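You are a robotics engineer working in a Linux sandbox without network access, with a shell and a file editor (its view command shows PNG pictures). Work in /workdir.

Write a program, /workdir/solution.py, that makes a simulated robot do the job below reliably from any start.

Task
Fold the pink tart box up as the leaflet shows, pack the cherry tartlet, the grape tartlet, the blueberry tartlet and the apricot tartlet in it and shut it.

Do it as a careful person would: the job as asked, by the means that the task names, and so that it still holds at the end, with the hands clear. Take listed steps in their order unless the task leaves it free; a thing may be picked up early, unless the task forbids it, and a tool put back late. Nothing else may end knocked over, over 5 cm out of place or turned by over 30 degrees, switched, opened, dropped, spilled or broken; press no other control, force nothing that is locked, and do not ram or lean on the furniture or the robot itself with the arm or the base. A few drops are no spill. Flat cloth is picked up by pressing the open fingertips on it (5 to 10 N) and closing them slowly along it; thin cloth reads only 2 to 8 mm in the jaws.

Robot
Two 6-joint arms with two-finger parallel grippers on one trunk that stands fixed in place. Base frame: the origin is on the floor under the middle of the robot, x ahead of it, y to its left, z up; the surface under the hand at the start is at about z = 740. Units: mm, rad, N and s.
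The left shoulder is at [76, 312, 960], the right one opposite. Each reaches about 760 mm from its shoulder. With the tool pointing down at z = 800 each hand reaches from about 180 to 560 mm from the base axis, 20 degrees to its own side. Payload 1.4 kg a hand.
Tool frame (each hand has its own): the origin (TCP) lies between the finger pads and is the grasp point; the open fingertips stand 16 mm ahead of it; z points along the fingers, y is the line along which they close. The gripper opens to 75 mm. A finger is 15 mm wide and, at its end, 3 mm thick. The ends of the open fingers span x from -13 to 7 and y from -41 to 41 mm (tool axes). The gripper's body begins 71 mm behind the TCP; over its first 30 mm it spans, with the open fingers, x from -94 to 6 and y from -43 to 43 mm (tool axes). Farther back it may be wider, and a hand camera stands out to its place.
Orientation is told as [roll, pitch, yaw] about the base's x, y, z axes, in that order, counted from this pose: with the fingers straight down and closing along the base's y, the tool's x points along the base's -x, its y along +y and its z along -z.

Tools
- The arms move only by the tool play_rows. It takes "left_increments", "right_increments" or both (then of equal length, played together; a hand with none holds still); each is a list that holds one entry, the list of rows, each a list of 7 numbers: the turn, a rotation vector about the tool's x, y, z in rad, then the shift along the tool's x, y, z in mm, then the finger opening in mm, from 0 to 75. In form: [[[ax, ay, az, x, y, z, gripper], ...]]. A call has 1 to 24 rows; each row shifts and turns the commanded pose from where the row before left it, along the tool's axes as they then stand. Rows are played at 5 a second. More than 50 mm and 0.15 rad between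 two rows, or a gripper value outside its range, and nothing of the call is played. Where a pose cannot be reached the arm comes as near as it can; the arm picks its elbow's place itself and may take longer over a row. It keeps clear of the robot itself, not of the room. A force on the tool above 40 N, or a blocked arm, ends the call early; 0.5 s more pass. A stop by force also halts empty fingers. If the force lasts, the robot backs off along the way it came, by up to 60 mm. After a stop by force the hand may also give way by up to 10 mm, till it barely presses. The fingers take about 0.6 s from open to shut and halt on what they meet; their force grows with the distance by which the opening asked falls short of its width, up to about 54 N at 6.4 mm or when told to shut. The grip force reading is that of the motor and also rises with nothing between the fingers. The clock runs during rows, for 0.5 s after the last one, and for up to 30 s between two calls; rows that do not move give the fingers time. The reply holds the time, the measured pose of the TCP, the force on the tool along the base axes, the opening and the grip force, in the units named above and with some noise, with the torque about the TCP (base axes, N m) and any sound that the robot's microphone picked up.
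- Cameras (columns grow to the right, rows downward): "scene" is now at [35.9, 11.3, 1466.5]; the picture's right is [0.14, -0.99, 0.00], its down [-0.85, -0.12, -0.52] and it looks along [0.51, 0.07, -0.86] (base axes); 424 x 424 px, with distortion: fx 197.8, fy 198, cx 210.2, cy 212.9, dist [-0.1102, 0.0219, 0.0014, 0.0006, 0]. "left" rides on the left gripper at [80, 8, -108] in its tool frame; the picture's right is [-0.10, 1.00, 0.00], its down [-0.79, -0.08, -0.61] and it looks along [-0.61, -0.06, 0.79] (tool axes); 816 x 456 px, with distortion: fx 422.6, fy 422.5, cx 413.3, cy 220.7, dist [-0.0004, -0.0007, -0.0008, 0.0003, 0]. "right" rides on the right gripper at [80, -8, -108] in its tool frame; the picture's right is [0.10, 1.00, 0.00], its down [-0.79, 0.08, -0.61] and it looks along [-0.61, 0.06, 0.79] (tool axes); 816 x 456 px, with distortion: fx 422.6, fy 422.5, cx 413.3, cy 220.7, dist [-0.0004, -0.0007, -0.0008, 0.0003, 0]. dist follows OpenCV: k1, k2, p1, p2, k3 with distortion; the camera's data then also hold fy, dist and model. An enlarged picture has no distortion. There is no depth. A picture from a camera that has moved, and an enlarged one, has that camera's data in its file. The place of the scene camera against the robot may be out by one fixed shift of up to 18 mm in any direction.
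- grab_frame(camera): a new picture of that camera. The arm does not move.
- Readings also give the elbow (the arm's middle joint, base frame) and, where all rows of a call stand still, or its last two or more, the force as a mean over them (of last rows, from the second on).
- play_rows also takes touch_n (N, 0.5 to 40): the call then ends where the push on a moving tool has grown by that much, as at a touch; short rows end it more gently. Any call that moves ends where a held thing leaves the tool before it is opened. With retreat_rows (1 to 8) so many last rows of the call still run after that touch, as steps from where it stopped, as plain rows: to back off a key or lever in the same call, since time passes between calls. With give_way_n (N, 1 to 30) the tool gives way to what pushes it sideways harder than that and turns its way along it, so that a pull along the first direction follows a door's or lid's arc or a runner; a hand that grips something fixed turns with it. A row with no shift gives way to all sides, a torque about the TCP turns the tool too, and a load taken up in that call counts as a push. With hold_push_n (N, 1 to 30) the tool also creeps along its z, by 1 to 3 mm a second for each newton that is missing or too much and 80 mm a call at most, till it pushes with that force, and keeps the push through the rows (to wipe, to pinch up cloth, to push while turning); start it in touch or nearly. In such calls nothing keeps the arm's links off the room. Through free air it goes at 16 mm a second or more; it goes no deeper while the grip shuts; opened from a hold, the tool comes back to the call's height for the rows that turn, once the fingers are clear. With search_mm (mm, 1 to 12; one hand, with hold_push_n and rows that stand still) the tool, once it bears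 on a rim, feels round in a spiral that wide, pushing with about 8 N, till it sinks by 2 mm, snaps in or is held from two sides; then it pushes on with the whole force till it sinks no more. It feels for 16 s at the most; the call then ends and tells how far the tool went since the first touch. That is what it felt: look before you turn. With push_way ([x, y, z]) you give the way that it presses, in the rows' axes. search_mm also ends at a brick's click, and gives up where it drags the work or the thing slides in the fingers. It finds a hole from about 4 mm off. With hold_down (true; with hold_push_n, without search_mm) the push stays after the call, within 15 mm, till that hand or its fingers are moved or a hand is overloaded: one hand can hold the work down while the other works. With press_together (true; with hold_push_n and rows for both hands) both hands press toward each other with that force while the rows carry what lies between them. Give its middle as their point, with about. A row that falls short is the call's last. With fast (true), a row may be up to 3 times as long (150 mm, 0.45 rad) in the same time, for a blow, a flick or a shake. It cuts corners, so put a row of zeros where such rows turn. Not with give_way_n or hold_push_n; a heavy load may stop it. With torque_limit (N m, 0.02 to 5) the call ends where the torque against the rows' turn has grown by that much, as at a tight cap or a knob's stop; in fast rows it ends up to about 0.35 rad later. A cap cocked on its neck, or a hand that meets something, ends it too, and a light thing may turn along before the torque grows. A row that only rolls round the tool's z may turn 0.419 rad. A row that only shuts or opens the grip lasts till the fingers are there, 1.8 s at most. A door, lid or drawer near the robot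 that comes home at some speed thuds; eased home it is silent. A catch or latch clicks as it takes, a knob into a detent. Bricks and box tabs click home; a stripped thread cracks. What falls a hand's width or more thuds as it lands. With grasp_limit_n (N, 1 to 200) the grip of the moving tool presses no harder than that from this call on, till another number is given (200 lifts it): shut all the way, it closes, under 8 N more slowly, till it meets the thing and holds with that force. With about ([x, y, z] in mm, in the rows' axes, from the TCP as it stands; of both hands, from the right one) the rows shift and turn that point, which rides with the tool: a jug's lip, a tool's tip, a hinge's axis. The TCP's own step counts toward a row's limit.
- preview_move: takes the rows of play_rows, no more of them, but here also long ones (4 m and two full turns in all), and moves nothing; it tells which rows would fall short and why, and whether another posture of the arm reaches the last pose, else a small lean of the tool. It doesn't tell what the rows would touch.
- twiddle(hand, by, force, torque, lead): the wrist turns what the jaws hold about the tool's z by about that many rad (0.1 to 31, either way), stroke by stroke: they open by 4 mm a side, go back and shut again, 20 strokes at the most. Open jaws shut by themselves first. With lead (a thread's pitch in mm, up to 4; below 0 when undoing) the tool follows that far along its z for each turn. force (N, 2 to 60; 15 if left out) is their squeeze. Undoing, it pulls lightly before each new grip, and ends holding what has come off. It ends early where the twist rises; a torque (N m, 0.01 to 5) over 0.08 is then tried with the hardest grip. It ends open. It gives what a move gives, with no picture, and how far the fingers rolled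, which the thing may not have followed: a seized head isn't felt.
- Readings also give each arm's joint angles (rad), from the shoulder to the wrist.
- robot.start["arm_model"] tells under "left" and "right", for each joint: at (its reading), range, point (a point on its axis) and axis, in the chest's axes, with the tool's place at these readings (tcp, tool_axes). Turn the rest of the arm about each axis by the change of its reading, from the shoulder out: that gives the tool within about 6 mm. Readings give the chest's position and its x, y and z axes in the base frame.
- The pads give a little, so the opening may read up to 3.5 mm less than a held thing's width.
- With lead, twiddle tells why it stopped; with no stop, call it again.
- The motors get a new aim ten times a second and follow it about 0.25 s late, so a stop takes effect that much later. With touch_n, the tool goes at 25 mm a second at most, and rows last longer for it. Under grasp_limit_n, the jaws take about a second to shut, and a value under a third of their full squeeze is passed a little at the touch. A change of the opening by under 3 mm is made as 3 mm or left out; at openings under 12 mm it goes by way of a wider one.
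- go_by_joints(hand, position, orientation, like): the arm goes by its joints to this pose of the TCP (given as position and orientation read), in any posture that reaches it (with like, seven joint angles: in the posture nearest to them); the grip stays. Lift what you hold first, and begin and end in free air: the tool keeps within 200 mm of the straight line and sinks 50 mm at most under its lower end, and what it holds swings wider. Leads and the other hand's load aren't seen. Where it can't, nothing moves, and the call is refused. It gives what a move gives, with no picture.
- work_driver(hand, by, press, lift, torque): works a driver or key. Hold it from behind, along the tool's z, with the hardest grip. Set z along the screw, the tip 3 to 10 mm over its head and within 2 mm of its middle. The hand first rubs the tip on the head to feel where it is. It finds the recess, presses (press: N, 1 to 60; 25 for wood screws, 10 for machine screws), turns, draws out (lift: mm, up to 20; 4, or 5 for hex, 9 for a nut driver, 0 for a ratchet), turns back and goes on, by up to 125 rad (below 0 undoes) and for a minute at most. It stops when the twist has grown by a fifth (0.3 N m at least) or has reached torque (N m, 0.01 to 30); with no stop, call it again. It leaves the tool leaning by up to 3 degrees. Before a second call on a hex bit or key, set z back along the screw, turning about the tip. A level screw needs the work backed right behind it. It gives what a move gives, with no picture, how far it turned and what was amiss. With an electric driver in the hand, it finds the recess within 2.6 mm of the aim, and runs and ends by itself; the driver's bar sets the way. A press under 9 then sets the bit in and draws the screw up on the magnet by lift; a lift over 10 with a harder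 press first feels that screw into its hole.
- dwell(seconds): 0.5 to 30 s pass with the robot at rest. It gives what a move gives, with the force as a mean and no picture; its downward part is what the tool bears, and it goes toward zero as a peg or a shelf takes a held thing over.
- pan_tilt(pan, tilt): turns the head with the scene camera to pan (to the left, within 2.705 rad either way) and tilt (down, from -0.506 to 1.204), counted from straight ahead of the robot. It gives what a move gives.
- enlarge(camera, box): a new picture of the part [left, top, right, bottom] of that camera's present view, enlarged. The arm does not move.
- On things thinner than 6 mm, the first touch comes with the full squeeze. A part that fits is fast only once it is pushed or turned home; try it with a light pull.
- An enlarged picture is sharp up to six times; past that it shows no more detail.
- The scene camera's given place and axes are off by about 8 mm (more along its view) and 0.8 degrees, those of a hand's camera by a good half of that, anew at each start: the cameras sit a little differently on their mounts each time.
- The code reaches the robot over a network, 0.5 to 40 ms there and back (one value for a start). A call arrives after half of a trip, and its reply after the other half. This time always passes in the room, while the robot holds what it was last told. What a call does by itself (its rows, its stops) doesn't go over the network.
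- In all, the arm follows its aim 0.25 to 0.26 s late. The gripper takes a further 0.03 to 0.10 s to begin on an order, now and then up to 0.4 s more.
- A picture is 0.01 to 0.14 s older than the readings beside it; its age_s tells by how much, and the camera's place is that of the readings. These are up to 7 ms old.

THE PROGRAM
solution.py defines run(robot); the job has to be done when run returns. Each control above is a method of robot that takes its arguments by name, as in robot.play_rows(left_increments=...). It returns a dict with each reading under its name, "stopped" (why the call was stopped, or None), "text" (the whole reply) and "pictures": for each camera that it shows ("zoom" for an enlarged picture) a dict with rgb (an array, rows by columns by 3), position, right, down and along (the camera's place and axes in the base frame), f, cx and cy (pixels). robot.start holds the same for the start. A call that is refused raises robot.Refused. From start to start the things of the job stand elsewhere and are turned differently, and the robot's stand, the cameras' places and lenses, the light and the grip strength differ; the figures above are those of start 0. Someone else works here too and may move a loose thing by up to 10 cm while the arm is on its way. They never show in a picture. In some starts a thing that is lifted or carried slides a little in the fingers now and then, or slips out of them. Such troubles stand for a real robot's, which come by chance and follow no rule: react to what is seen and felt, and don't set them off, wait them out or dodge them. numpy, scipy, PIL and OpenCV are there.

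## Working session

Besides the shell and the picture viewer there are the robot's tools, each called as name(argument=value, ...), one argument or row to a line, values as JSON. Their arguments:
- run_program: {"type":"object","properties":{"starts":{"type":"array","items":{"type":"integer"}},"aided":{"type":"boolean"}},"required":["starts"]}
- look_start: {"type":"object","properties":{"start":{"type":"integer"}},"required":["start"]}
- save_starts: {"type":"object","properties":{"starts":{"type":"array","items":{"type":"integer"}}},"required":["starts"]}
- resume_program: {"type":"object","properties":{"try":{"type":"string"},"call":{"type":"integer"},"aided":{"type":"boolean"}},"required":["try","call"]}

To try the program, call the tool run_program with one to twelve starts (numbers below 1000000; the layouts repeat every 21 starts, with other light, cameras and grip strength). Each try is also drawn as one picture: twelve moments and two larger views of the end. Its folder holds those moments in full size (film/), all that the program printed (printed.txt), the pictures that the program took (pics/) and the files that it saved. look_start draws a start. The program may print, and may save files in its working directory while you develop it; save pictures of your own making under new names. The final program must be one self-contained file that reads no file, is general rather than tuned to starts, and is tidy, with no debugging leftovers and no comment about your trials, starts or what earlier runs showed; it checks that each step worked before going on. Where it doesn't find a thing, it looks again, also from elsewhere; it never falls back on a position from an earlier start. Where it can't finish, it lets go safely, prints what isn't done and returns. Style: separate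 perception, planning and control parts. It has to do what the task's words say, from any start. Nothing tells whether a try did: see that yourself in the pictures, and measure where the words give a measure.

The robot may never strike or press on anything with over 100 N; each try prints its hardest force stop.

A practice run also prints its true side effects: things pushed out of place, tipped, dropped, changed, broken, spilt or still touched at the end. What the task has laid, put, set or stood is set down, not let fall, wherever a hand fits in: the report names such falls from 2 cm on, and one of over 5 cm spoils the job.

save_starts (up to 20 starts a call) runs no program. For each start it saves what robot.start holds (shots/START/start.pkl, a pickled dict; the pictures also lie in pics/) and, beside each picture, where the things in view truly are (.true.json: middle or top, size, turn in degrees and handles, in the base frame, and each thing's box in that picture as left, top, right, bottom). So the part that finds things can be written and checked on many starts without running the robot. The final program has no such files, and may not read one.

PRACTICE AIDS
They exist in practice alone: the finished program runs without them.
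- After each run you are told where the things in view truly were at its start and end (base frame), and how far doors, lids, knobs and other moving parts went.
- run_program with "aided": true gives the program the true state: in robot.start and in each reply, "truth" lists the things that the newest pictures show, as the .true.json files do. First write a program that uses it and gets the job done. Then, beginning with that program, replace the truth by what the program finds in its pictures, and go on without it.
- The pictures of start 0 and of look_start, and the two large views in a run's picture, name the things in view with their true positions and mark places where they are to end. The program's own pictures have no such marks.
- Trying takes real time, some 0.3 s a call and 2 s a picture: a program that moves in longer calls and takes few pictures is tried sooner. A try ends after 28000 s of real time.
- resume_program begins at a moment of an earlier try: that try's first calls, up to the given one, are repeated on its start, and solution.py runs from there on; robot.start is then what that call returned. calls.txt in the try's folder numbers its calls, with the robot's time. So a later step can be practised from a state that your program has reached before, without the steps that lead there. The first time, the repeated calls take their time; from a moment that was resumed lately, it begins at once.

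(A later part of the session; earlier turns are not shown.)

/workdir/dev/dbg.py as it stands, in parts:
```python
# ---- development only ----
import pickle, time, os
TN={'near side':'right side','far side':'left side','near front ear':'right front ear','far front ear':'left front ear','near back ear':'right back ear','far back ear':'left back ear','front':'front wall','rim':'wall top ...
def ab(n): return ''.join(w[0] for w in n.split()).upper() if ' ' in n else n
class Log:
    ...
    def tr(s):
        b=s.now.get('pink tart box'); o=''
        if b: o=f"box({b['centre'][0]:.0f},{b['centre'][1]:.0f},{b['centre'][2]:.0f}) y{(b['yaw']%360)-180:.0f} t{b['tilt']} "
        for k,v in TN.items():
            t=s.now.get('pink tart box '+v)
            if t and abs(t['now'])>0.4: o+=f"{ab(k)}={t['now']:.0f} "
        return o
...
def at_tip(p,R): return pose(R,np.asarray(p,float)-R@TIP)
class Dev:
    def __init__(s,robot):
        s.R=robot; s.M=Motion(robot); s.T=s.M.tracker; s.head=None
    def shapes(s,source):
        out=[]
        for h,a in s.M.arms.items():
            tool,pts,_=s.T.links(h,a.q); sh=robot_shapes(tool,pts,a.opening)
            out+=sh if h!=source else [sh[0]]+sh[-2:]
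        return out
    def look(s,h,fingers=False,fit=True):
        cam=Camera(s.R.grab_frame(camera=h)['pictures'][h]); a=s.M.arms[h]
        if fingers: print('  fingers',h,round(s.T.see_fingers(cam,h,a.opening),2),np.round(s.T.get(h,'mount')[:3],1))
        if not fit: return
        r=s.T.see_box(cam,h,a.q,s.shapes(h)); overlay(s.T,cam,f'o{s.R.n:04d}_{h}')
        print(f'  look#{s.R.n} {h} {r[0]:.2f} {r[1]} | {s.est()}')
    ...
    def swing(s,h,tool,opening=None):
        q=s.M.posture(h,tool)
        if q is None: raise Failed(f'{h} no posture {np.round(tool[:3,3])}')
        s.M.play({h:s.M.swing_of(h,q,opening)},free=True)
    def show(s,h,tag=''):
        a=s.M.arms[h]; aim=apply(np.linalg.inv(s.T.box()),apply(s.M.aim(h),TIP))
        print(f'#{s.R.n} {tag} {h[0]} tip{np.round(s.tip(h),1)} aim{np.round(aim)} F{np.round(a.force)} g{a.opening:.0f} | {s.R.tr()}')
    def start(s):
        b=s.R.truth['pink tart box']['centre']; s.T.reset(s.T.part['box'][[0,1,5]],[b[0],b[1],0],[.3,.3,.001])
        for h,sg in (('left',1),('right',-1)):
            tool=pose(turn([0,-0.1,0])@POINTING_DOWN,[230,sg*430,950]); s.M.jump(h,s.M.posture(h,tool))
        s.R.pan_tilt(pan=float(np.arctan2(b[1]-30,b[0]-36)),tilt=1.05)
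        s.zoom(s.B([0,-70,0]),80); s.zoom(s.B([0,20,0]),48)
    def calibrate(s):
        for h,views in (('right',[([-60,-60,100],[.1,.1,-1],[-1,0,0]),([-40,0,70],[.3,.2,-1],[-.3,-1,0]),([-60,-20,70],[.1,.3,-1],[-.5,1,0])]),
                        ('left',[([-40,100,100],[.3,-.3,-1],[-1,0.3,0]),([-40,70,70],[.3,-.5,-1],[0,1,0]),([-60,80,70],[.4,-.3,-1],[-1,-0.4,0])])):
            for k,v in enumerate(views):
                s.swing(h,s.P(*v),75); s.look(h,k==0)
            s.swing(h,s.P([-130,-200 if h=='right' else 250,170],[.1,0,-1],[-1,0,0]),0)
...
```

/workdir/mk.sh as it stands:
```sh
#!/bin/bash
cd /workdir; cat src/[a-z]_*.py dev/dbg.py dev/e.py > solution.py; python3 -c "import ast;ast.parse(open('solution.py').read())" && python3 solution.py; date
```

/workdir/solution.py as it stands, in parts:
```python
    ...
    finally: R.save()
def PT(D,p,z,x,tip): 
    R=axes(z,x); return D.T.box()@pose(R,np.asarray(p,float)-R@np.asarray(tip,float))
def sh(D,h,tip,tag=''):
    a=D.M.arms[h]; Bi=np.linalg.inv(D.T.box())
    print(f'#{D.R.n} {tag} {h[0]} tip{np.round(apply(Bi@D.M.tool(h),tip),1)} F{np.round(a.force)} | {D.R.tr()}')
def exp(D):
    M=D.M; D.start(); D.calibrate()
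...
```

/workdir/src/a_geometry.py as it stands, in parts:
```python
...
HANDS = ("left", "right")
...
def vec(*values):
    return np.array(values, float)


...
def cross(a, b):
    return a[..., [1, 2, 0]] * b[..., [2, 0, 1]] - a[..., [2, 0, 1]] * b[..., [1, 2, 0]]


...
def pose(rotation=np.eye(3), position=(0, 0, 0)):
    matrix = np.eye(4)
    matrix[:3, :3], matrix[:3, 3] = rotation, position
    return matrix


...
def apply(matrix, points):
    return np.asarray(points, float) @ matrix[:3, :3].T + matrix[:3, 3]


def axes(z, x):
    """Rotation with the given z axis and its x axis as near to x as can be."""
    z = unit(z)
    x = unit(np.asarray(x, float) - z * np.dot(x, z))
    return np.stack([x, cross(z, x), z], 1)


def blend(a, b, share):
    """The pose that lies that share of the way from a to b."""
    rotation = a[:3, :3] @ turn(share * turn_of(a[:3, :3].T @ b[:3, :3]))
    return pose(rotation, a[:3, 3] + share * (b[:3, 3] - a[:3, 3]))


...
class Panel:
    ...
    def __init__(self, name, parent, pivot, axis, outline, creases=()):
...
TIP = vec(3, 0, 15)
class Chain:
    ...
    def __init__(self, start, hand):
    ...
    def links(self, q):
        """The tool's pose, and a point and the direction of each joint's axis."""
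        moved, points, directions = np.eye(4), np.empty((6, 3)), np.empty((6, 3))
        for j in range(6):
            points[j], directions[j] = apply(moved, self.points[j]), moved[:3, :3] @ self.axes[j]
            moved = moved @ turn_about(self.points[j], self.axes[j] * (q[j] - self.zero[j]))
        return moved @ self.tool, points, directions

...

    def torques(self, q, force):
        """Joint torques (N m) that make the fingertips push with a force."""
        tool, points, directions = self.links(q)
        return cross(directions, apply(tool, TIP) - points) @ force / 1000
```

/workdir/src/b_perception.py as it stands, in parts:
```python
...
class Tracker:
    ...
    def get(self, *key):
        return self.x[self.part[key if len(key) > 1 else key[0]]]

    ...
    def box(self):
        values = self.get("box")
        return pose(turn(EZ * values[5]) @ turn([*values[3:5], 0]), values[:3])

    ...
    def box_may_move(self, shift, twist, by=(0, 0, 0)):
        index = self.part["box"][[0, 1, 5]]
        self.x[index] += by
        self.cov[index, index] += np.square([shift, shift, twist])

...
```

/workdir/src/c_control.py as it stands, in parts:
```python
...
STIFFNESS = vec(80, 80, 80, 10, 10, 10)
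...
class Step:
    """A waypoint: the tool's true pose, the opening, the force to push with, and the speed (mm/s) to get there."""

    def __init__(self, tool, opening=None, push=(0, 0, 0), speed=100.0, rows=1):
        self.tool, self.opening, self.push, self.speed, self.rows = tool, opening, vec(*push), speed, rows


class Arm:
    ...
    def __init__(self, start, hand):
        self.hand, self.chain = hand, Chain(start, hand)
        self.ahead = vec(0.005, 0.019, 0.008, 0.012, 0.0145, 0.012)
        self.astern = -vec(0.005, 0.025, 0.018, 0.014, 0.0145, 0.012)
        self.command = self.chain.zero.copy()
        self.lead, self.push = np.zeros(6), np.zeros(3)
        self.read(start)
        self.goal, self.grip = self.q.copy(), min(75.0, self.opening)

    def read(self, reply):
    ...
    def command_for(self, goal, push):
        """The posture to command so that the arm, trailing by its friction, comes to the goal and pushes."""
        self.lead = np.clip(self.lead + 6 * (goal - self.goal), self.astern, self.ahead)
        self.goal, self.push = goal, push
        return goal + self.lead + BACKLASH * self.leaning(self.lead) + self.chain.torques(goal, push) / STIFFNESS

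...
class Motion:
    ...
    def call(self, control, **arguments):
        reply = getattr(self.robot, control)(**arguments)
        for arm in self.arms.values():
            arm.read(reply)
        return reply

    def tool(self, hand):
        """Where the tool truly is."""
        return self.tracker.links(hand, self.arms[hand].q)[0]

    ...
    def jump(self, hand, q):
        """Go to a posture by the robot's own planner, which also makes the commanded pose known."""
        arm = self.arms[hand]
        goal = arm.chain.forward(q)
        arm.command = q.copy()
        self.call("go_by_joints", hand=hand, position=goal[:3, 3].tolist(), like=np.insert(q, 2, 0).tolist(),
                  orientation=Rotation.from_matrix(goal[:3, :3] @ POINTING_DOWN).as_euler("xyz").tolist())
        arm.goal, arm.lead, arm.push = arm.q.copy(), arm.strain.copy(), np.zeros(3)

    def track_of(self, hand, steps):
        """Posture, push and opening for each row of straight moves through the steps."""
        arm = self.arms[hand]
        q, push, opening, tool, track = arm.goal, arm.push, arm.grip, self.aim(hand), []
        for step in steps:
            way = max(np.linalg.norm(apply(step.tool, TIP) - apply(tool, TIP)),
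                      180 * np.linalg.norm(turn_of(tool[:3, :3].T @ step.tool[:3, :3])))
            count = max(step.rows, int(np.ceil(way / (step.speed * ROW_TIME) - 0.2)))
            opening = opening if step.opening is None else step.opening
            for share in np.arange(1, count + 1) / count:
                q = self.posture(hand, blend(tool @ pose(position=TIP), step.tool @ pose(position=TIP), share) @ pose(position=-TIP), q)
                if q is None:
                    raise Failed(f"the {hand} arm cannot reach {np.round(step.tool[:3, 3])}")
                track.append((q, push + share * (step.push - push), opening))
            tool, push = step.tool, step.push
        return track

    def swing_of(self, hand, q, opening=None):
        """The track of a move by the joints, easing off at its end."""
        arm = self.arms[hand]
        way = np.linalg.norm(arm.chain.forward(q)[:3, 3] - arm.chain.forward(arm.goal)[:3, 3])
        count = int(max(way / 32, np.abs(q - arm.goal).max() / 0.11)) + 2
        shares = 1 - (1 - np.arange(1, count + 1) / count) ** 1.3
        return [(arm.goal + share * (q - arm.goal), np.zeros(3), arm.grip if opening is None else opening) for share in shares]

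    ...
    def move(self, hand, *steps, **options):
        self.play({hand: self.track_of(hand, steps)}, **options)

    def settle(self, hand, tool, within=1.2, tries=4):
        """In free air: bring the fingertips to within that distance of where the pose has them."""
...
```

run_program(
  starts=[0,6,9],
  aided=true,
)

```text
start 0: the program ran to its end; ended at 88 s after 56 calls; force stops 0; side effects: tart box is still touched; picture: runs/010_start0/film.png
truly, at the start (base frame, mm): pink tart box middle [360.0, -191.0, 742.0], turned 180.0 degrees; cherry tartlet middle [362.0, 165.0, 762.0], turned -51.0 degrees; pink tart box inside top [360.0, -193.0, 743.0], turned 180.0 degrees; grape tartlet middle [415.0, 98.0, 762.0], turned -28.0 degrees; blueberry tartlet middle [440.0, 228.0, 762.0], turned -5.0 degrees; apricot tartlet middle [494.0, 160.0, 762.0], turned 18.0 degrees; pink tart box front wall middle [360.0, -80.0, 741.0], turned to 0.0 degrees (shut 90.0, open 0.0); pink tart box right front ear middle [254.0, -79.0, 741.0], turned to 0.0 degrees (shut 90.0, open 0.0); pink tart box wall top middle [360.0, -52.0, 741.0], turned to -0.0 degrees (shut 90.0, open 0.0); pink tart box right side middle [254.0, -191.0, 742.0], turned to -0.0 degrees (shut 90.0, open 0.0); pink tart box inner wall middle [360.0, -25.0, 741.0], turned to -0.0 degrees (shut 90.0, open 0.0); pink tart box left front ear middle [466.0, -79.0, 741.0], turned to 0.0 degrees (shut 90.0, open 0.0); pink tart box left side middle [466.0, -191.0, 742.0], turned to -0.0 degrees (shut 90.0, open 0.0); pink tart box back wall middle [360.0, -303.0, 742.0], turned to -0.0 degrees (shut 90.0, open 0.0); pink tart box right back ear middle [254.0, -302.0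, 742.0], turned to -0.0 degrees (shut 90.0, open 0.0); pink tart box left back ear middle [466.0, -302.0, 742.0], turned to -0.0 degrees (shut 90.0, open 0.0)
truly, at the end (base frame, mm): pink tart box middle [362.0, -192.0, 741.0], turned -180.0 degrees; cherry tartlet middle [362.0, 165.0, 762.0], turned -51.0 degrees; pink tart box inside top [362.0, -193.0, 743.0], turned -180.0 degrees; grape tartlet middle [415.0, 98.0, 762.0], turned -28.0 degrees; pink tart box front wall middle [361.0, -80.0, 742.0], turned to 0.0 degrees (shut 90.0, open 0.0); pink tart box wall top middle [361.0, -53.0, 742.0], turned to -0.0 degrees (shut 90.0, open 0.0); pink tart box left front ear middle [467.0, -79.0, 742.0], turned to 0.0 degrees (shut 90.0, open 0.0); pink tart box inner wall middle [361.0, -25.0, 742.0], turned to -0.0 degrees (shut 90.0, open 0.0); pink tart box left side middle [468.0, -191.0, 742.0], turned to 0.0 degrees (shut 90.0, open 0.0); pink tart box right side middle [255.0, -192.0, 742.0], turned to 0.8 degrees (shut 90.0, open 0.0); pink tart box right back ear middle [256.0, -303.0, 742.0], turned to -0.0 degrees (shut 90.0, open 0.0); pink tart box right front ear middle [255.0, -80.0, 742.0], turned to 0.0 degrees (shut 90.0, open 0.0); pink tart box back wall middle [362.0, -303.0, 741.0], turned to 0.0 degrees (shut 90.0, open 0.0); pink tart box left back ear middle [468.0, -302.0, 742.0], turned to 0.0 degrees (shut 90.0, open 0.0); pink tart box right lid wing middle [266.0, -413.0, 742.0], turned to 0.0 degrees (shut 90.0, open 0.0); pink tart box lid middle [362.0, -409.0, 741.0], turned to -0.0 degrees (shut 90.0, open 0.0)
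truly, parts that move: pink tart box front wall turns from 90 (shut) to 0 (open) degrees: 0 at the start, 0 to 0 on the way, 0 at the end; pink tart box right front ear turns from 90 (shut) to 0 (open) degrees: 0 at the start, 0 to 0 on the way, 0 at the end; pink tart box wall top turns from 90 (shut) to 0 (open) degrees: -0 at the start, -0 to -0 on the way, -0 at the end; pink tart box right side turns from 90 (shut) to 0 (open) degrees: -0 at the start, -0 to 5.1 on the way, 0.8 at the end; pink tart box inner wall turns from 90 (shut) to 0 (open) degrees: -0 at the start, -0 to -0 on the way, -0 at the end; pink tart box left front ear turns from 90 (shut) to 0 (open) degrees: 0 at the start, 0 to 0 on the way, 0 at the end; pink tart box left side turns from 90 (shut) to 0 (open) degrees: -0 at the start, -0 to -0 on the way, 0 at the end; pink tart box back wall turns from 90 (shut) to 0 (open) degrees: -0 at the start, -0 to -0 on the way, 0 at the end
  zoom#5 0.95 345 | est(360.0,-191.0) y0.0 
  zoom#6 0.94 269 | est(360.0,-191.0) y0.0 
  fingers right 0.94 [-0.9 -2.2  2.3]
  look#8 right 0.94 128 | est(360.0,-191.0) y-0.0 
  look#10 right 0.93 115 | est(360.0,-191.0) y0.0 
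  look#13 right 0.92 87 | est(360.0,-191.0) y0.0 
  fingers left 0.93 [3.5 0.7 3.8]
  look#16 left 0.89 184 | est(360.0,-191.0) y0.0 
  look#18 left 0.94 181 | est(360.0,-191.0) y-0.0 
  look#20 left 0.86 153 | est(360.0,-191.0) y-0.0 
  look#23 left 0.89 156 | est(360.0,-191.0) y-0.0 
#24  l tip[19.  58.9  4.2] aim[20. 60.  3.] F[ 1. -0. 16.] g0 | box(360,-191,741) y0 t0 
  look#26 right 0.93 74 | est(360.0,-191.0) y-0.0 
  look#28 right 0.97 57 | est(360.0,-191.0) y-0.0 
#28  r tip[-140.5  -44.2    9.7] F[0. 0. 2.] | box(360,-191,741) y0 t0 
#29  r tip[-137.6  -42.4    1.7] F[-2.  3. 10.] | box(360,-192,741) y0 t0 
#30 [2, 0, -2] r tip[-136.4  -43.2    2. ] F[-6. -1.  9.] | box(360,-192,741) y0 t0 
#31 [4, 0, -1] r tip[-135.8  -43.3    2. ] F[-8. -2.  7.] | box(360,-192,741) y0 t0 
#32 [5, 0, -1] r tip[-135.3  -43.6    2.1] F[-9. -1.  7.] | box(360,-192,741) y0 t0 
#34 2 r tip[-127.6  -40.7    5.1] F[-3.  0. -5.] | box(361,-191,741) y0 t0 NS=2 
#35 4 r tip[-127.7  -40.4    6.1] F[-3.  0. -5.] | box(361,-191,741) y0 t0 NS=3 
#36 6 r tip[-127.4  -40.8    7.4] F[-4. -0. -6.] | box(361,-191,741) y0 t0 NS=5 
#37 9 r tip[-110.1  -26.9   14.4] F[ 0.  0. -1.] | box(362,-192,741) y0 t0 NS=1 
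#38 12 r tip[-108.6  -26.1   15.4] F[ 0.  1. -3.] | box(362,-192,741) y0 t0 NS=1 
#40 16 r tip[-108.   -26.    18.5] F[ 0. -0. -3.] | box(362,-192,741) y0 t0 NS=1 
#41 20 r tip[-107.6  -26.9   21.9] F[-1.  0. -3.] | box(362,-192,741) y0 t0 NS=1 
#42 30 r tip[-114.3  -34.1   28.6] F[-1.  0. -4.] | box(362,-192,741) y0 t0 NS=1 
#43 45 r tip[-110.4  -35.8   37.6] F[-0.  2. -3.] | box(362,-192,741) y0 t0 NS=1 
#45 60 r tip[-103.1  -36.8   32.1] F[-4. -1.  2.] | box(362,-192,741) y0 t0 NS=1 
#46 75 r tip[-95.5 -38.4  36.7] F[-3. -0. -0.] | box(362,-192,741) y0 t0 NS=1 
#47 90 r tip[-90.3 -38.8  38.3] F[-4. -1.  0.] | box(362,-192,741) y0 t0 NS=1 
#49 105 r tip[-77.2 -39.6  36.5] F[-4. -1.  0.] | box(362,-192,741) y0 t0 NS=1 
#50 120 r tip[-72.5 -39.2  35. ] F[-12.  -3.  10.] | box(362,-192,741) y0 t0 NS=1 
#52  r tip[-131.8  -37.9   82.9] F[ 1. -2. -2.] | box(362,-192,741) y0 t0 NS=1 
#53  r tip[-133.2  -38.5   83.9] F[ 1. -0. -3.] | box(362,-192,741) y0 t0 NS=1 
#54  r tip[-132.6  -37.7   84.6] F[ 1. -1. -3.] | box(362,-192,741) y0 t0 NS=1

start 6: the program crashed; ended at 64 s after 50 calls; force stops 0; side effects: tart box is still touched; picture: runs/010_start6/film.png
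truly, at the start (base frame, mm): pink tart box middle [410.0, -92.0, 742.0], turned -180.0 degrees; cherry tartlet middle [359.0, 411.0, 762.0], turned -124.0 degrees; pink tart box inside top [410.0, -94.0, 743.0], turned -180.0 degrees; grape tartlet middle [311.0, 340.0, 762.0], turned -101.0 degrees; blueberry tartlet middle [442.0, 356.0, 762.0], turned -78.0 degrees; apricot tartlet middle [394.0, 284.0, 762.0], turned -55.0 degrees; pink tart box right front ear middle [304.0, 20.0, 741.0], turned to 0.0 degrees (shut 90.0, open 0.0); pink tart box right side middle [304.0, -92.0, 742.0], turned to -0.0 degrees (shut 90.0, open 0.0); pink tart box front wall middle [410.0, 19.0, 741.0], turned to 0.0 degrees (shut 90.0, open 0.0); pink tart box wall top middle [410.0, 47.0, 741.0], turned to -0.0 degrees (shut 90.0, open 0.0); pink tart box inner wall middle [409.0, 74.0, 741.0], turned to -0.0 degrees (shut 90.0, open 0.0); pastry board middle [377.0, 348.0, 746.0], turned -124.0 degrees; pink tart box right back ear middle [304.0, -203.0, 742.0], turned to -0.0 degrees (shut 90.0, open 0.0); pink tart box back wall middle [410.0, -204.0, 742.0], turned to -0.0 degrees (shut 90.0, open 0.0); pink tart box left front ear middle [516.0, 20.0, 741.0], turned to 0.0 degrees (shut 90.0, open 0.0); pink tart box left side middle [516.0, -92.0, 742.0], turned to -0.0 degrees (shut 90.0, open 0.0)
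truly, at the end (base frame, mm): pink tart box middle [412.0, -93.0, 741.0], turned -179.0 degrees; pink tart box inside top [412.0, -95.0, 743.0], turned -179.0 degrees; pink tart box front wall middle [410.0, 18.0, 742.0], turned to 0.0 degrees (shut 90.0, open 0.0); pink tart box right side middle [305.0, -95.0, 742.0], turned to 1.2 degrees (shut 90.0, open 0.0); pink tart box wall top middle [410.0, 46.0, 742.0], turned to -0.0 degrees (shut 90.0, open 0.0); pink tart box right back ear middle [307.0, -205.0, 742.0], turned to 0.0 degrees (shut 90.0, open 0.0); pink tart box left front ear middle [516.0, 21.0, 742.0], turned to 0.0 degrees (shut 90.0, open 0.0); pink tart box inner wall middle [409.0, 74.0, 742.0], turned to -0.0 degrees (shut 90.0, open 0.0); pink tart box left side middle [518.0, -91.0, 742.0], turned to 0.0 degrees (shut 90.0, open 0.0); pink tart box back wall middle [413.0, -204.0, 741.0], turned to 0.0 degrees (shut 90.0, open 0.0); pink tart box right front ear middle [304.0, 18.0, 742.0], turned to 0.0 degrees (shut 90.0, open 0.0); pink tart box right lid wing middle [319.0, -315.0, 742.0], turned to 0.0 degrees (shut 90.0, open 0.0); pink tart box left back ear middle [519.0, -202.0, 742.0], turned to 0.0 degrees (shut 90.0, open 0.0); pink tart box lid middle [415.0, -310.0, 741.0], turned to -0.0 degrees (shut 90.0, open 0.0); pink tart box left lid wing middle [511.0, -312.0, 742.0], turned to 0.0 degrees (shut 90.0, open 0.0); box leaflet middle [682.0, -126.0, 873.0], turned -89.0 degrees
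truly, parts that move: pink tart box right front ear turns from 90 (shut) to 0 (open) degrees: 0 at the start, 0 to 0 on the way, 0 at the end; pink tart box right side turns from 90 (shut) to 0 (open) degrees: -0 at the start, -0 to 1.4 on the way, 1.2 at the end; pink tart box front wall turns from 90 (shut) to 0 (open) degrees: 0 at the start, 0 to 0 on the way, 0 at the end; pink tart box wall top turns from 90 (shut) to 0 (open) degrees: -0 at the start, -0 to -0 on the way, -0 at the end; pink tart box inner wall turns from 90 (shut) to 0 (open) degrees: -0 at the start, -0 to -0 on the way, -0 at the end; pink tart box right back ear turns from 90 (shut) to 0 (open) degrees: -0 at the start, -0 to -0 on the way, 0 at the end; pink tart box back wall turns from 90 (shut) to 0 (open) degrees: -0 at the start, -0 to -0 on the way, 0 at the end; pink tart box left front ear turns from 90 (shut) to 0 (open) degrees: 0 at the start, 0 to 0 on the way, 0 at the end
  r tip[-139.1  -41.9    8.8] F[ 0. -1.  3.] | box(410,-92,741) y0 t0 
#29  r tip[-137.4  -39.1    2.6] F[2. 0. 7.] | box(410,-92,741) y0 t0 
#30 [2, 0, -2] r tip[-136.6  -40.     2.5] F[-6. -2.  6.] | box(410,-92,741) y0 t0 
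#31 [4, 0, -1] r tip[-128.7  -37.8    2.9] F[-5. -2.  4.] | box(410,-92,741) y0 t0 
#32 [5, 0, -1] r tip[-128.3  -37.9    3. ] F[-6. -2.  3.] | box(410,-92,741) y0 t0 
#34 2 r tip[-128.   -37.9    3. ] F[-3.  0. -3.] | box(410,-92,741) y0 t0 
#35 4 r tip[-127.8  -38.     4.2] F[-4. -1. -4.] | box(410,-92,741) y0 t0 NS=1 
#36 6 r tip[-116.3  -31.4   10.3] F[-1.  1. -4.] | box(412,-93,741) y1 t0 NS=1 
#37 9 r tip[-106.5  -25.9   16.1] F[ 0.  2. -3.] | box(412,-93,741) y1 t0 NS=1 
#38 12 r tip[-107.7  -27.1   18. ] F[ 1.  1. -2.] | box(412,-93,741) y1 t0 NS=1 
#40 16 r tip[-107.7  -27.4   20.9] F[-1.  2. -2.] | box(412,-93,741) y1 t0 NS=1 
#41 20 r tip[-109.5  -29.5   22.7] F[-1.  0. -3.] | box(412,-93,741) y1 t0 NS=1 
#42 30 r tip[-118.1  -34.5   27.9] F[-1.  1. -3.] | box(412,-93,741) y1 t0 NS=1 
#43 45 r tip[-111.6  -35.7   37. ] F[-0.  0. -2.] | box(412,-93,741) y1 t0 NS=1 
#45 60 r tip[-106.7  -39.5   31.5] F[-2. -2.  1.] | box(412,-93,741) y1 t0 NS=1 
#46 75 r tip[-94.9 -38.4  36.6] F[-3. -3.  1.] | box(412,-93,741) y1 t0 NS=1 
#47 90 r tip[-90.1 -38.4  38.4] F[-4. -2.  1.] | box(412,-93,741) y1 t0 NS=1 
#49 105 r tip[-78.4 -38.4  37.2] F[-4. -3.  1.] | box(412,-93,741) y1 t0 NS=1 
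Traceback (most recent call last):
  File "solution.py", line 836, in run
    try: exp(Dev(R))
         ~~~^^^^^^^^
  File "solution.py", line 863, in exp
    M.move('right',Step(P([-81.5-49.5*np.cos(r)-(a>80)*6,Y,1+49*np.sin(r)-(a>50)*10]),push=f,speed=20,rows=2)); sh(D,'right',tip,a)
    ~~~~~~^^^^^^^^^^^^^^^^^^^^^^^^^^^^^^^^^^^^^^^^^^^^^^^^^^^^^^^^^^^^^^^^^^^^^^^^^^^^^^^^^^^^^^^^^^^^^^^^^^^^
  File "solution.py", line 737, in move
    self.play({hand: self.track_of(hand, steps)}, **options)
    ~~~~~~~~~^^^^^^^^^^^^^^^^^^^^^^^^^^^^^^^^^^^^^^^^^^^^^^^
  File "solution.py", line 731, in play
    raise Failed(f"a move was cut short ({reply['stopped'] or short[0]})")
<run_path>.Failed: a move was cut short (right hand out of reach, approached as far as the arm can: row 3 (row 3: the arm would meet the other arm; short by 4.0 mm and 0.0 rad))

start 9: the program ran to its end; ended at 87 s after 55 calls; force stops 0; side effects: tart box is still touched; picture: runs/010_start9/film.png
truly, at the start (base frame, mm): pink tart box middle [460.0, -91.0, 742.0], turned 180.0 degrees; cherry tartlet middle [421.0, 183.0, 762.0], turned 53.0 degrees; pink tart box inside top [460.0, -93.0, 743.0], turned 180.0 degrees; grape tartlet middle [473.0, 251.0, 762.0], turned 76.0 degrees; blueberry tartlet middle [342.0, 244.0, 762.0], turned 99.0 degrees; apricot tartlet middle [394.0, 312.0, 762.0], turned 122.0 degrees; pastry board middle [407.0, 248.0, 746.0], turned 53.0 degrees; pink tart box right side middle [354.0, -91.0, 742.0], turned to -0.0 degrees (shut 90.0, open 0.0); pink tart box right front ear middle [354.0, 21.0, 741.0], turned to 0.0 degrees (shut 90.0, open 0.0); pink tart box right back ear middle [354.0, -202.0, 742.0], turned to -0.0 degrees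 (shut 90.0, open 0.0); pink tart box inner wall middle [460.0, 75.0, 741.0], turned to -0.0 degrees (shut 90.0, open 0.0); pink tart box front wall middle [460.0, 20.0, 741.0], turned to 0.0 degrees (shut 90.0, open 0.0); pink tart box wall top middle [460.0, 48.0, 741.0], turned to -0.0 degrees (shut 90.0, open 0.0); pink tart box back wall middle [460.0, -203.0, 742.0], turned to -0.0 degrees (shut 90.0, open 0.0); pink tart box right lid wing middle [364.0, -312.0, 741.0], turned to 0.0 degrees (shut 90.0, open 0.0); pink tart box left front ear middle [566.0, 21.0, 741.0], turned to 0.0 degrees (shut 90.0, open 0.0)
truly, at the end (base frame, mm): pink tart box middle [462.0, -92.0, 741.0], turned -179.0 degrees; cherry tartlet middle [421.0, 183.0, 762.0], turned 53.0 degrees; pink tart box inside top [462.0, -93.0, 743.0], turned -179.0 degrees; blueberry tartlet middle [342.0, 244.0, 762.0], turned 99.0 degrees; pink tart box front wall middle [461.0, 20.0, 742.0], turned to 0.0 degrees (shut 90.0, open 0.0); pink tart box wall top middle [460.0, 48.0, 742.0], turned to -0.0 degrees (shut 90.0, open 0.0); pink tart box left front ear middle [567.0, 22.0, 742.0], turned to 0.0 degrees (shut 90.0, open 0.0); pink tart box inner wall middle [460.0, 75.0, 742.0], turned to -0.0 degrees (shut 90.0, open 0.0); pink tart box left side middle [568.0, -90.0, 742.0], turned to 0.0 degrees (shut 90.0, open 0.0); pink tart box right side middle [355.0, -93.0, 742.0], turned to 1.2 degrees (shut 90.0, open 0.0); pink tart box right front ear middle [355.0, 20.0, 742.0], turned to 0.0 degrees (shut 90.0, open 0.0); pink tart box right back ear middle [357.0, -203.0, 742.0], turned to 0.0 degrees (shut 90.0, open 0.0); pink tart box back wall middle [463.0, -203.0, 741.0],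 turned to 0.0 degrees (shut 90.0, open 0.0); pink tart box left back ear middle [569.0, -201.0, 742.0], turned to 0.0 degrees (shut 90.0, open 0.0); pink tart box right lid wing middle [368.0, -313.0, 742.0], turned to 0.0 degrees (shut 90.0, open 0.0); pink tart box lid middle [464.0, -309.0, 741.0], turned to -0.0 degrees (shut 90.0, open 0.0)
truly, parts that move: pink tart box right side turns from 90 (shut) to 0 (open) degrees: -0 at the start, -0 to 1.7 on the way, 1.2 at the end; pink tart box right front ear turns from 90 (shut) to 0 (open) degrees: 0 at the start, 0 to 0 on the way, 0 at the end; pink tart box right back ear turns from 90 (shut) to 0 (open) degrees: -0 at the start, -0 to -0 on the way, 0 at the end; pink tart box inner wall turns from 90 (shut) to 0 (open) degrees: -0 at the start, -0 to -0 on the way, -0 at the end; pink tart box front wall turns from 90 (shut) to 0 (open) degrees: 0 at the start, 0 to 0 on the way, 0 at the end; pink tart box wall top turns from 90 (shut) to 0 (open) degrees: -0 at the start, -0 to -0 on the way, -0 at the end; pink tart box back wall turns from 90 (shut) to 0 (open) degrees: -0 at the start, -0 to -0 on the way, 0 at the end; pink tart box right lid wing turns from 90 (shut) to 0 (open) degrees: 0 at the start, 0 to 0 on the way, 0 at the end
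  zoom#5 0.94 347 | est(460.0,-91.0) y0.0 
  zoom#6 0.93 254 | est(460.0,-91.0) y0.0 
  fingers right 0.96 [-1.3 -0.7  3.6]
  look#8 right 0.92 123 | est(460.0,-91.0) y0.0 
  look#10 right 0.99 123 | est(460.0,-91.0) y0.0 
  look#12 right 0.81 78 | est(460.0,-91.0) y0.0 
  fingers left 0.97 [-7.1 -2.3  0.4]
  look#15 left 0.81 129 | est(460.0,-91.0) y0.0 
  look#17 left 0.93 161 | est(460.0,-91.0) y0.0 
  look#19 left 0.78 133 | est(460.0,-91.0) y0.0 
  look#22 left 0.83 127 | est(460.0,-91.0) y0.0 
#23  l tip[16.1 59.8  3.6] aim[20. 60.  3.] F[-1.  1. 11.] g0 | box(460,-91,741) y0 t0 
  look#25 right 0.92 102 | est(460.0,-91.0) y0.0 
  look#27 right 0.75 62 | est(460.0,-91.0) y0.0 
#27  r tip[-138.7  -42.4    9.4] F[-0.  1.  2.] | box(460,-91,741) y0 t0 
#28  r tip[-137.3  -42.1    2.3] F[-1.  1.  8.] | box(460,-91,741) y0 t0 
#29 [2, 0, -2] r tip[-137.   -41.9    2.1] F[-7. -2.  9.] | box(460,-91,741) y0 t0 
#30 [4, 0, -1] r tip[-136.4  -41.6    2.4] F[-8. -1.  7.] | box(460,-91,741) y0 t0 
#31 [5, 0, -1] r tip[-128.5  -39.9    2.1] F[-6. -1.  3.] | box(461,-91,741) y1 t0 
#33 2 r tip[-128.2  -40.1    2.6] F[-5. -1. -4.] | box(461,-91,741) y1 t0 
#34 4 r tip[-127.9  -40.     3.9] F[-4.  1. -4.] | box(461,-91,741) y1 t0 NS=1 
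#35 6 r tip[-127.9  -39.9    4.3] F[-3.  0. -4.] | box(461,-91,741) y1 t0 NS=2 
#36 9 r tip[-118.4  -31.6   12.5] F[-0.  0. -3.] | box(462,-91,741) y1 t0 NS=1 
#37 12 r tip[-114.1  -30.5   15.6] F[-0.  1. -2.] | box(462,-91,741) y1 t0 NS=1 
#39 16 r tip[-113.2  -28.5   18.5] F[ 1.  0. -3.] | box(462,-91,741) y1 t0 NS=1 
#40 20 r tip[-113.9  -29.6   21.5] F[ 0. -0. -4.] | box(462,-91,741) y1 t0 NS=1 
#41 30 r tip[-116.9  -35.6   26.9] F[-1.  0. -3.] | box(462,-91,741) y1 t0 NS=1 
#42 45 r tip[-111.8  -36.6   35.6] F[-0.  1. -3.] | box(462,-91,741) y1 t0 NS=1 
#44 60 r tip[-103.5  -38.5   33.1] F[-4. -1.  2.] | box(462,-91,741) y1 t0 NS=1 
#45 75 r tip[-94.  -39.6  37.4] F[-4. -2.  0.] | box(462,-91,741) y1 t0 NS=1 
#46 90 r tip[-88.9 -39.1  36.8] F[-4. -2.  1.] | box(462,-91,741) y1 t0 NS=1 
#48 105 r tip[-79.7 -41.1  35.7] F[-4. -2.  2.] | box(462,-91,741) y1 t0 NS=1 
#49 120 r tip[-69.1 -41.8  29.8] F[-4. -3.  1.] | box(462,-91,741) y1 t0 NS=1 
#51  r tip[-131.4  -36.9   81.7] F[ 1. -1. -3.] | box(462,-91,741) y1 t0 NS=1 
#52  r tip[-133.1  -37.3   82.2] F[ 1. -0. -3.] | box(462,-91,741) y1 t0 NS=1 
#53  r tip[-132.5  -36.3   83.6] F[ 2. -0. -3.] | box(462,-92,741) y1 t0 NS=1
```

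```bash
cd /workdir && python3 - <<'EOF'
s=open('dev/dbg.py').read()
s=s.replace("import pickle, time, os\n","import pickle, time, os, builtins\ndef print(*a):\n    with open('out.txt','a') as f: builtins.print(*a,file=f)\n")
s=s.replace("class Dev:","""def PT(D,p,z,x,tip):
    R=axes(z,x); return D.T.box()@pose(R,np.asarray(p,float)-R@np.asarray(tip,float))
def sh(D,h,tip,tag=''):
    a=D.M.arms[h]; Bi=np.linalg.inv(D.T.box())
    print(f'#{D.R.n} {tag} {h[0]} tip{np.round(apply(Bi@D.M.tool(h),tip),1)} F{np.round(a.force,1)} | {D.R.tr()}')
class Dev:""")
s=s.replace("""o+=f"{ab(k)}={t['now']:.0f} \"""","""o+=f"{ab(k)}={t['now']:.1f} \"""")
open('dev/dbg.py','w').write(s)
EOF
cat > dev/e.py <<'EOF'
def exp(D):
    M=D.M; D.start(); D.calibrate()
    L=([.2,-.7,-1],[-1,.5,0])
    z,x,op,tip=[.06,.0,-1],[0,-1,0],75,vec(3,37.5,15)
    P=lambda p:PT(D,p,z,x,tip)
    now=lambda: D.R.truth['pink tart box right side']['now']
    D.swing('left',D.P([10,75,60],*L),0); D.look('left')
    M.move('left',Step(D.P([10,75,12],*L),speed=60),Step(D.P([10,75,3],*L),speed=25),Step(D.P([10,75,3],*L),push=[0,0,-20],rows=3)); D.show('left')
    Y=-40
    D.swing('right',P([-138,Y,40]),op)
    for F in (6,10,15):
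        D.T.box_may_move(2,0.01); D.look('right')
        M.move('right',Step(P([-136,Y,10]),speed=50),free=True); D.look('right'); sh(D,'right',tip)
        M.move('right',Step(P([-135,Y,1.5]),speed=15),Step(P([-135,Y,1.5]),rows=1)); sh(D,'right',tip)
        M.move('right',Step(P([-130,Y,1.5]),push=[F,0,0],rows=4)); sh(D,'right',tip,F)
        for a in (2,4,6,9,12,16,20,25,30):
            r=np.radians(a); f=F*vec(np.cos(r),0,-np.sin(r))
            M.move('right',Step(P([-81.5-48.5*np.cos(r),Y,1.5+49*np.sin(r)]),push=f,speed=20,rows=1)); sh(D,'right',tip,a)
            if a>=6 and now()<a/3: break
        else:
            D.look('right',fit=False)
            M.move('right',Step(P([-81.5-48.5*np.cos(r),Y,1.5+49*np.sin(r)]),rows=3),Step(P([-140,Y,30]),speed=40)); sh(D,'right',tip,'released')
            break
        M.move('right',Step(P([-120,Y,40]),speed=60),Step(P([-138,Y,40]),speed=60)); sh(D,'right',tip,'again')
    M.call('dwell',seconds=10); sh(D,'right',tip)
    D.look('right',fit=False)
EOF
./mk.sh
```

```text
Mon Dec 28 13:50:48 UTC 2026
```

run_program(
  starts=[6],
  aided=true,
)

```text
start 6: the program ran to its end; ended at 79 s after 57 calls; force stops 0; side effects: tart box is still touched; picture: runs/011_start6/film.png
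truly, at the start (base frame, mm): pink tart box middle [410.0, -92.0, 742.0], turned -180.0 degrees; cherry tartlet middle [359.0, 411.0, 762.0], turned -124.0 degrees; pink tart box inside top [410.0, -94.0, 743.0], turned -180.0 degrees; grape tartlet middle [311.0, 340.0, 762.0], turned -101.0 degrees; blueberry tartlet middle [442.0, 356.0, 762.0], turned -78.0 degrees; apricot tartlet middle [394.0, 284.0, 762.0], turned -55.0 degrees; pink tart box right front ear middle [304.0, 20.0, 741.0], turned to 0.0 degrees (shut 90.0, open 0.0); pink tart box right side middle [304.0, -92.0, 742.0], turned to -0.0 degrees (shut 90.0, open 0.0); pink tart box front wall middle [410.0, 19.0, 741.0], turned to 0.0 degrees (shut 90.0, open 0.0); pink tart box wall top middle [410.0, 47.0, 741.0], turned to -0.0 degrees (shut 90.0, open 0.0); pink tart box inner wall middle [409.0, 74.0, 741.0], turned to -0.0 degrees (shut 90.0, open 0.0); pastry board middle [377.0, 348.0, 746.0], turned -124.0 degrees; pink tart box right back ear middle [304.0, -203.0, 742.0], turned to -0.0 degrees (shut 90.0, open 0.0); pink tart box back wall middle [410.0, -204.0, 742.0], turned to -0.0 degrees (shut 90.0, open 0.0); pink tart box left front ear middle [516.0, 20.0, 741.0], turned to 0.0 degrees (shut 90.0, open 0.0); pink tart box left side middle [516.0, -92.0, 742.0], turned to -0.0 degrees (shut 90.0, open 0.0)
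truly, at the end (base frame, mm): pink tart box middle [429.0, -93.0, 741.0], turned -172.0 degrees; pink tart box inside top [429.0, -95.0, 743.0], turned -172.0 degrees; grape tartlet middle [311.0, 340.0, 762.0], turned -101.0 degrees; apricot tartlet middle [394.0, 284.0, 762.0], turned -55.0 degrees; pink tart box front wall middle [413.0, 17.0, 742.0], turned to 0.0 degrees (shut 90.0, open 0.0); pink tart box right side middle [324.0, -108.0, 742.0], turned to 0.0 degrees (shut 90.0, open 0.0); pink tart box wall top middle [409.0, 44.0, 742.0], turned to -0.0 degrees (shut 90.0, open 0.0); pink tart box inner wall middle [405.0, 72.0, 742.0], turned to -0.0 degrees (shut 90.0, open 0.0); pink tart box left front ear middle [518.0, 33.0, 742.0], turned to 0.0 degrees (shut 90.0, open 0.0); pink tart box right back ear middle [339.0, -218.0, 742.0], turned to -0.0 degrees (shut 90.0, open 0.0); pink tart box right front ear middle [308.0, 3.0, 742.0], turned to 0.0 degrees (shut 90.0, open 0.0); pink tart box left side middle [534.0, -79.0, 742.0], turned to 0.0 degrees (shut 90.0, open 0.0); pink tart box back wall middle [444.0, -204.0, 741.0], turned to -0.0 degrees (shut 90.0, open 0.0); pink tart box right lid wing middle [365.0, -325.0, 742.0], turned to 0.0 degrees (shut 90.0, open 0.0); pink tart box left back ear middle [549.0, -188.0, 742.0], turned to 0.0 degrees (shut 90.0, open 0.0); pink tart box lid middle [459.0, -309.0, 741.0], turned to 0.0 degrees (shut 90.0, open 0.0)
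truly, parts that move: pink tart box right front ear turns from 90 (shut) to 0 (open) degrees: 0 at the start, 0 to 0 on the way, 0 at the end; pink tart box right side turns from 90 (shut) to 0 (open) degrees: -0 at the start, -0 to 5.1 on the way, 0 at the end; pink tart box front wall turns from 90 (shut) to 0 (open) degrees: 0 at the start, 0 to 0 on the way, 0 at the end; pink tart box wall top turns from 90 (shut) to 0 (open) degrees: -0 at the start, -0 to -0 on the way, -0 at the end; pink tart box inner wall turns from 90 (shut) to 0 (open) degrees: -0 at the start, -0 to -0 on the way, -0 at the end; pink tart box right back ear turns from 90 (shut) to 0 (open) degrees: -0 at the start, -0 to -0 on the way, -0 at the end; pink tart box back wall turns from 90 (shut) to 0 (open) degrees: -0 at the start, -0 to -0 on the way, -0 at the end; pink tart box left front ear turns from 90 (shut) to 0 (open) degrees: 0 at the start, 0 to 0 on the way, 0 at the end
```

```bash
cd /workdir && tail -n +11 runs/011*/out.txt
```

```text
  look#23 left 0.92 158 | est(410.0,-92.0) y-0.0 
#24  l tip[ 6.2 76.   2.1] aim[10. 75.  3.] F[-2.  2. 25.] g0 | box(410,-92,741) y0 t0 
  look#26 right 0.88 73 | est(410.2,-91.5) y0.1 
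  look#28 right 0.78 49 | est(410.1,-91.5) y0.1 
#28  r tip[-135.1  -40.8    9.1] F[ 0.4 -0.4  2.2] | box(410,-92,741) y0 t0 
#29  r tip[-133.6  -39.6    2.8] F[-0.3  0.   3.1] | box(410,-92,741) y0 t0 
#30 6 r tip[-128.4  -39.1    3.3] F[-9.2 -2.2  1.7] | box(410,-92,741) y0 t0 
#31 2 r tip[-128.2  -39.2    3.2] F[-7.2 -1.3 -2.3] | box(410,-93,741) y0 t0 
#32 4 r tip[-127.5  -39.5    3.9] F[-6.1 -0.5 -5.2] | box(411,-93,741) y0 t0 NS=0.9 
#33 6 r tip[-127.4  -39.9    5.1] F[-5.7  0.5 -3.8] | box(411,-93,742) y1 t0 NS=2.2 
#34 9 r tip[-127.2  -40.     5.9] F[-5.8 -0.2 -4.3] | box(411,-93,742) y1 t0 NS=3.0 
#35 12 r tip[-126.3  -40.8    7.7] F[-5.6  0.5 -5.1] | box(411,-93,742) y1 t0 NS=5.1 
#36 16 r tip[-110.   -34.1   14.6] F[-1.5  0.2 -3.6] | box(412,-93,741) y1 t0 
#37 again r tip[-134.7  -39.9   40.2] F[ 3.8  1.8 -1. ] | box(412,-93,741) y1 t0 
  look#38 right 0.91 74 | est(412.2,-91.7) y0.8 
  look#40 right 0.83 53 | est(412.2,-91.7) y0.8 
#40  r tip[-137.1  -40.9    8.9] F[0. 1. 2.] | box(412,-93,741) y1 t0 
#41  r tip[-134.8  -40.4    2.2] F[-0.1  1.1  4.2] | box(412,-93,741) y1 t0 
#42 10 r tip[-118.7  -44.8    2.9] F[-10.9  -4.4   0.7] | box(419,-93,742) y4 t0 
#43 2 r tip[-117.   -45.7    3.8] F[-8.4 -3.8 -1.9] | box(420,-93,742) y4 t0 NS=1.3 
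#44 4 r tip[-116.6  -46.1    4.1] F[-7.9 -3.3 -3.8] | box(421,-93,742) y4 t0 NS=1.6 
#45 6 r tip[-116.3  -46.3    4.3] F[-7.1 -2.9 -4.8] | box(421,-93,742) y4 t0 NS=1.9 
#46 again r tip[-135.5  -36.6   40.4] F[ 2.8  2.1 -2.3] | box(421,-93,741) y5 t0 
  look#47 right 0.32 26 | est(414.6,-89.2) y1.1 
  look#49 right 0.27 17 | est(415.1,-89.4) y1.4 
#49  r tip[-137.8  -38.7    9.3] F[-1.8  0.2  1.9] | box(421,-93,741) y5 t0 
#50  r tip[-134.   -37.9    2.1] F[-0.7  0.7  4.9] | box(421,-93,741) y5 t0 
#51 15 r tip[-28.2  -9.3  23.2] F[-0.9  0.5 -1.6] | box(429,-93,741) y8 t0 
#52 2 r tip[-22.6  -9.1  28.3] F[ 0.6  2.  -1.4] | box(429,-93,741) y8 t0 
#53 4 r tip[-21.3  -7.2  32.9] F[ 1.8  1.7 -1.3] | box(429,-93,741) y8 t0 
#54 6 r tip[-20.3  -7.1  33.7] F[ 2.1  2.  -3. ] | box(429,-93,741) y8 t0 
#55 again r tip[-134.9  -36.4   39.3] F[ 3.2  2.8 -2.8] | box(429,-93,741) y8 t0 
#56  r tip[-136.1  -35.5   40.2] F[ 3.3  3.  -0.9] | box(429,-93,741) y8 t0 
```

```bash
cd /workdir && python3 - <<'EOF'
s=open('src/a_geometry.py').read()
s=s.replace('''    def torques(self, q, force):
        """Joint torques (N m) that make the fingertips push with a force."""
        tool, points, directions = self.links(q)
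        return cross(directions, apply(tool, TIP) - points) @ force / 1000''','''    def torques(self, q, force, point=TIP, moment=(0, 0, 0)):
        """Joint torques (N m) that make a point of the tool push with a force, and twist with a moment."""
        tool, points, directions = self.links(q)
        return cross(directions, apply(tool, point) - points) @ force / 1000 + directions @ moment''')
open('src/a_geometry.py','w').write(s)
s=open('src/c_control.py').read()
s=s.replace('''    def __init__(self, tool, opening=None, push=(0, 0, 0), speed=100.0, rows=1):
        self.tool, self.opening, self.push, self.speed, self.rows = tool, opening, vec(*push), speed, rows''','''    def __init__(self, tool, opening=None, push=(0, 0, 0), speed=100.0, rows=1, point=TIP, twist=(0, 0, 0)):
        self.tool, self.opening, self.speed, self.rows, self.point = tool, opening, speed, rows, point
        self.push = np.r_[push, twist + cross(tool[:3, :3] @ (point - TIP), vec(*push)) / 1000]''')
s=s.replace("self.lead, self.push = np.zeros(6), np.zeros(3)","self.lead, self.push = np.zeros(6), np.zeros(6)")
s=s.replace("self.chain.torques(goal, push) / STIFFNESS","self.chain.torques(goal, push[:3], TIP, push[3:]) / STIFFNESS")
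s=s.replace("arm.strain.copy(), np.zeros(3)","arm.strain.copy(), np.zeros(6)").replace("(q - arm.goal), np.zeros(3),","(q - arm.goal), np.zeros(6),")
s=s.replace("blend(tool @ pose(position=TIP), step.tool @ pose(position=TIP), share) @ pose(position=-TIP), q)","blend(tool @ lead, step.tool @ lead, share) @ np.linalg.inv(lead), q)")
s=s.replace("            opening = opening if step.opening is None else step.opening\n","            opening, lead = opening if step.opening is None else step.opening, pose(position=step.point)\n")
open('src/c_control.py','w').write(s)
s=open('dev/dbg.py').read()
s=s.replace("F{np.round(a.force,1)} |","F{np.round(a.force,1)} g{a.opening:.1f}/{D.R.log[-1][2].get(h+'_grip_force')} |")
s=s.replace("    def calibrate(s):\n        for h,views in (","    def calibrate(s,hands=HANDS):\n        for h,views in (")
s=s.replace("            for k,v in enumerate(views):\n","            if h not in hands: continue\n            for k,v in enumerate(views):\n")
open('dev/dbg.py','w').write(s)
EOF
cat > dev/e.py <<'EOF'
def exp(D):
    M=D.M; D.start(); D.calibrate(['right'])
    h='right'; Y=0; X=73
    def P(phi,w,zz,X=X):
        r=np.radians(phi); return PT(D,[X,Y,zz],[np.sin(r),0,-np.cos(r)],[0,-1,0],[3,w/2,15])
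    A=lambda w: vec(3,w/2,15)
    D.swing(h,P(-3,62,50),62); D.look(h)
    M.move(h,Step(P(-3,62,12),speed=50),free=True); D.look(h); M.settle(h,P(-3,62,10)); sh(D,h,A(62))
    M.move(h,Step(P(-3.5,62,3),speed=20),Step(P(-3.5,62,3),push=[0,0,-16],point=A(50),rows=3)); sh(D,h,A(62)); sh(D,h,A(-62))
    D.look(h,fit=False)
    M.move(h,Step(P(-3.5,57,3),0,push=[0,0,-16],point=A(50),rows=8),grasp_limit_n=8); w=M.arms[h].opening; sh(D,h,A(w)); sh(D,h,A(-w))
    D.look(h,fit=False)
    for phi in (0,3,6,10,15,20,25,30,35,40):
        M.move(h,Step(P(phi,56,3+3*np.sin(np.radians(phi))),push=[0,0,-16],point=A(57),speed=50)); w=M.arms[h].opening; sh(D,h,A(w),phi); print('     B',np.round(apply(np.linalg.inv(D.T.box())@M.tool(h),A(-w)),1), D.R.log[-1][2]['right_wrist_torque'])
        if phi in (10,25,40): D.look(h,fit=False)
        if w<45: break
    M.move(h,Step(P(phi,56,5),75,push=[0,0,-5],point=A(57),rows=4)); sh(D,h,A(75))
    M.move(h,Step(P(phi,75,70,X=50),75,speed=50)); sh(D,h,A(75))
    M.call('dwell',seconds=10); sh(D,h,A(75))
    D.look('right',fit=False)
EOF
./mk.sh
```

```text
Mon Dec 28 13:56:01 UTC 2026
```

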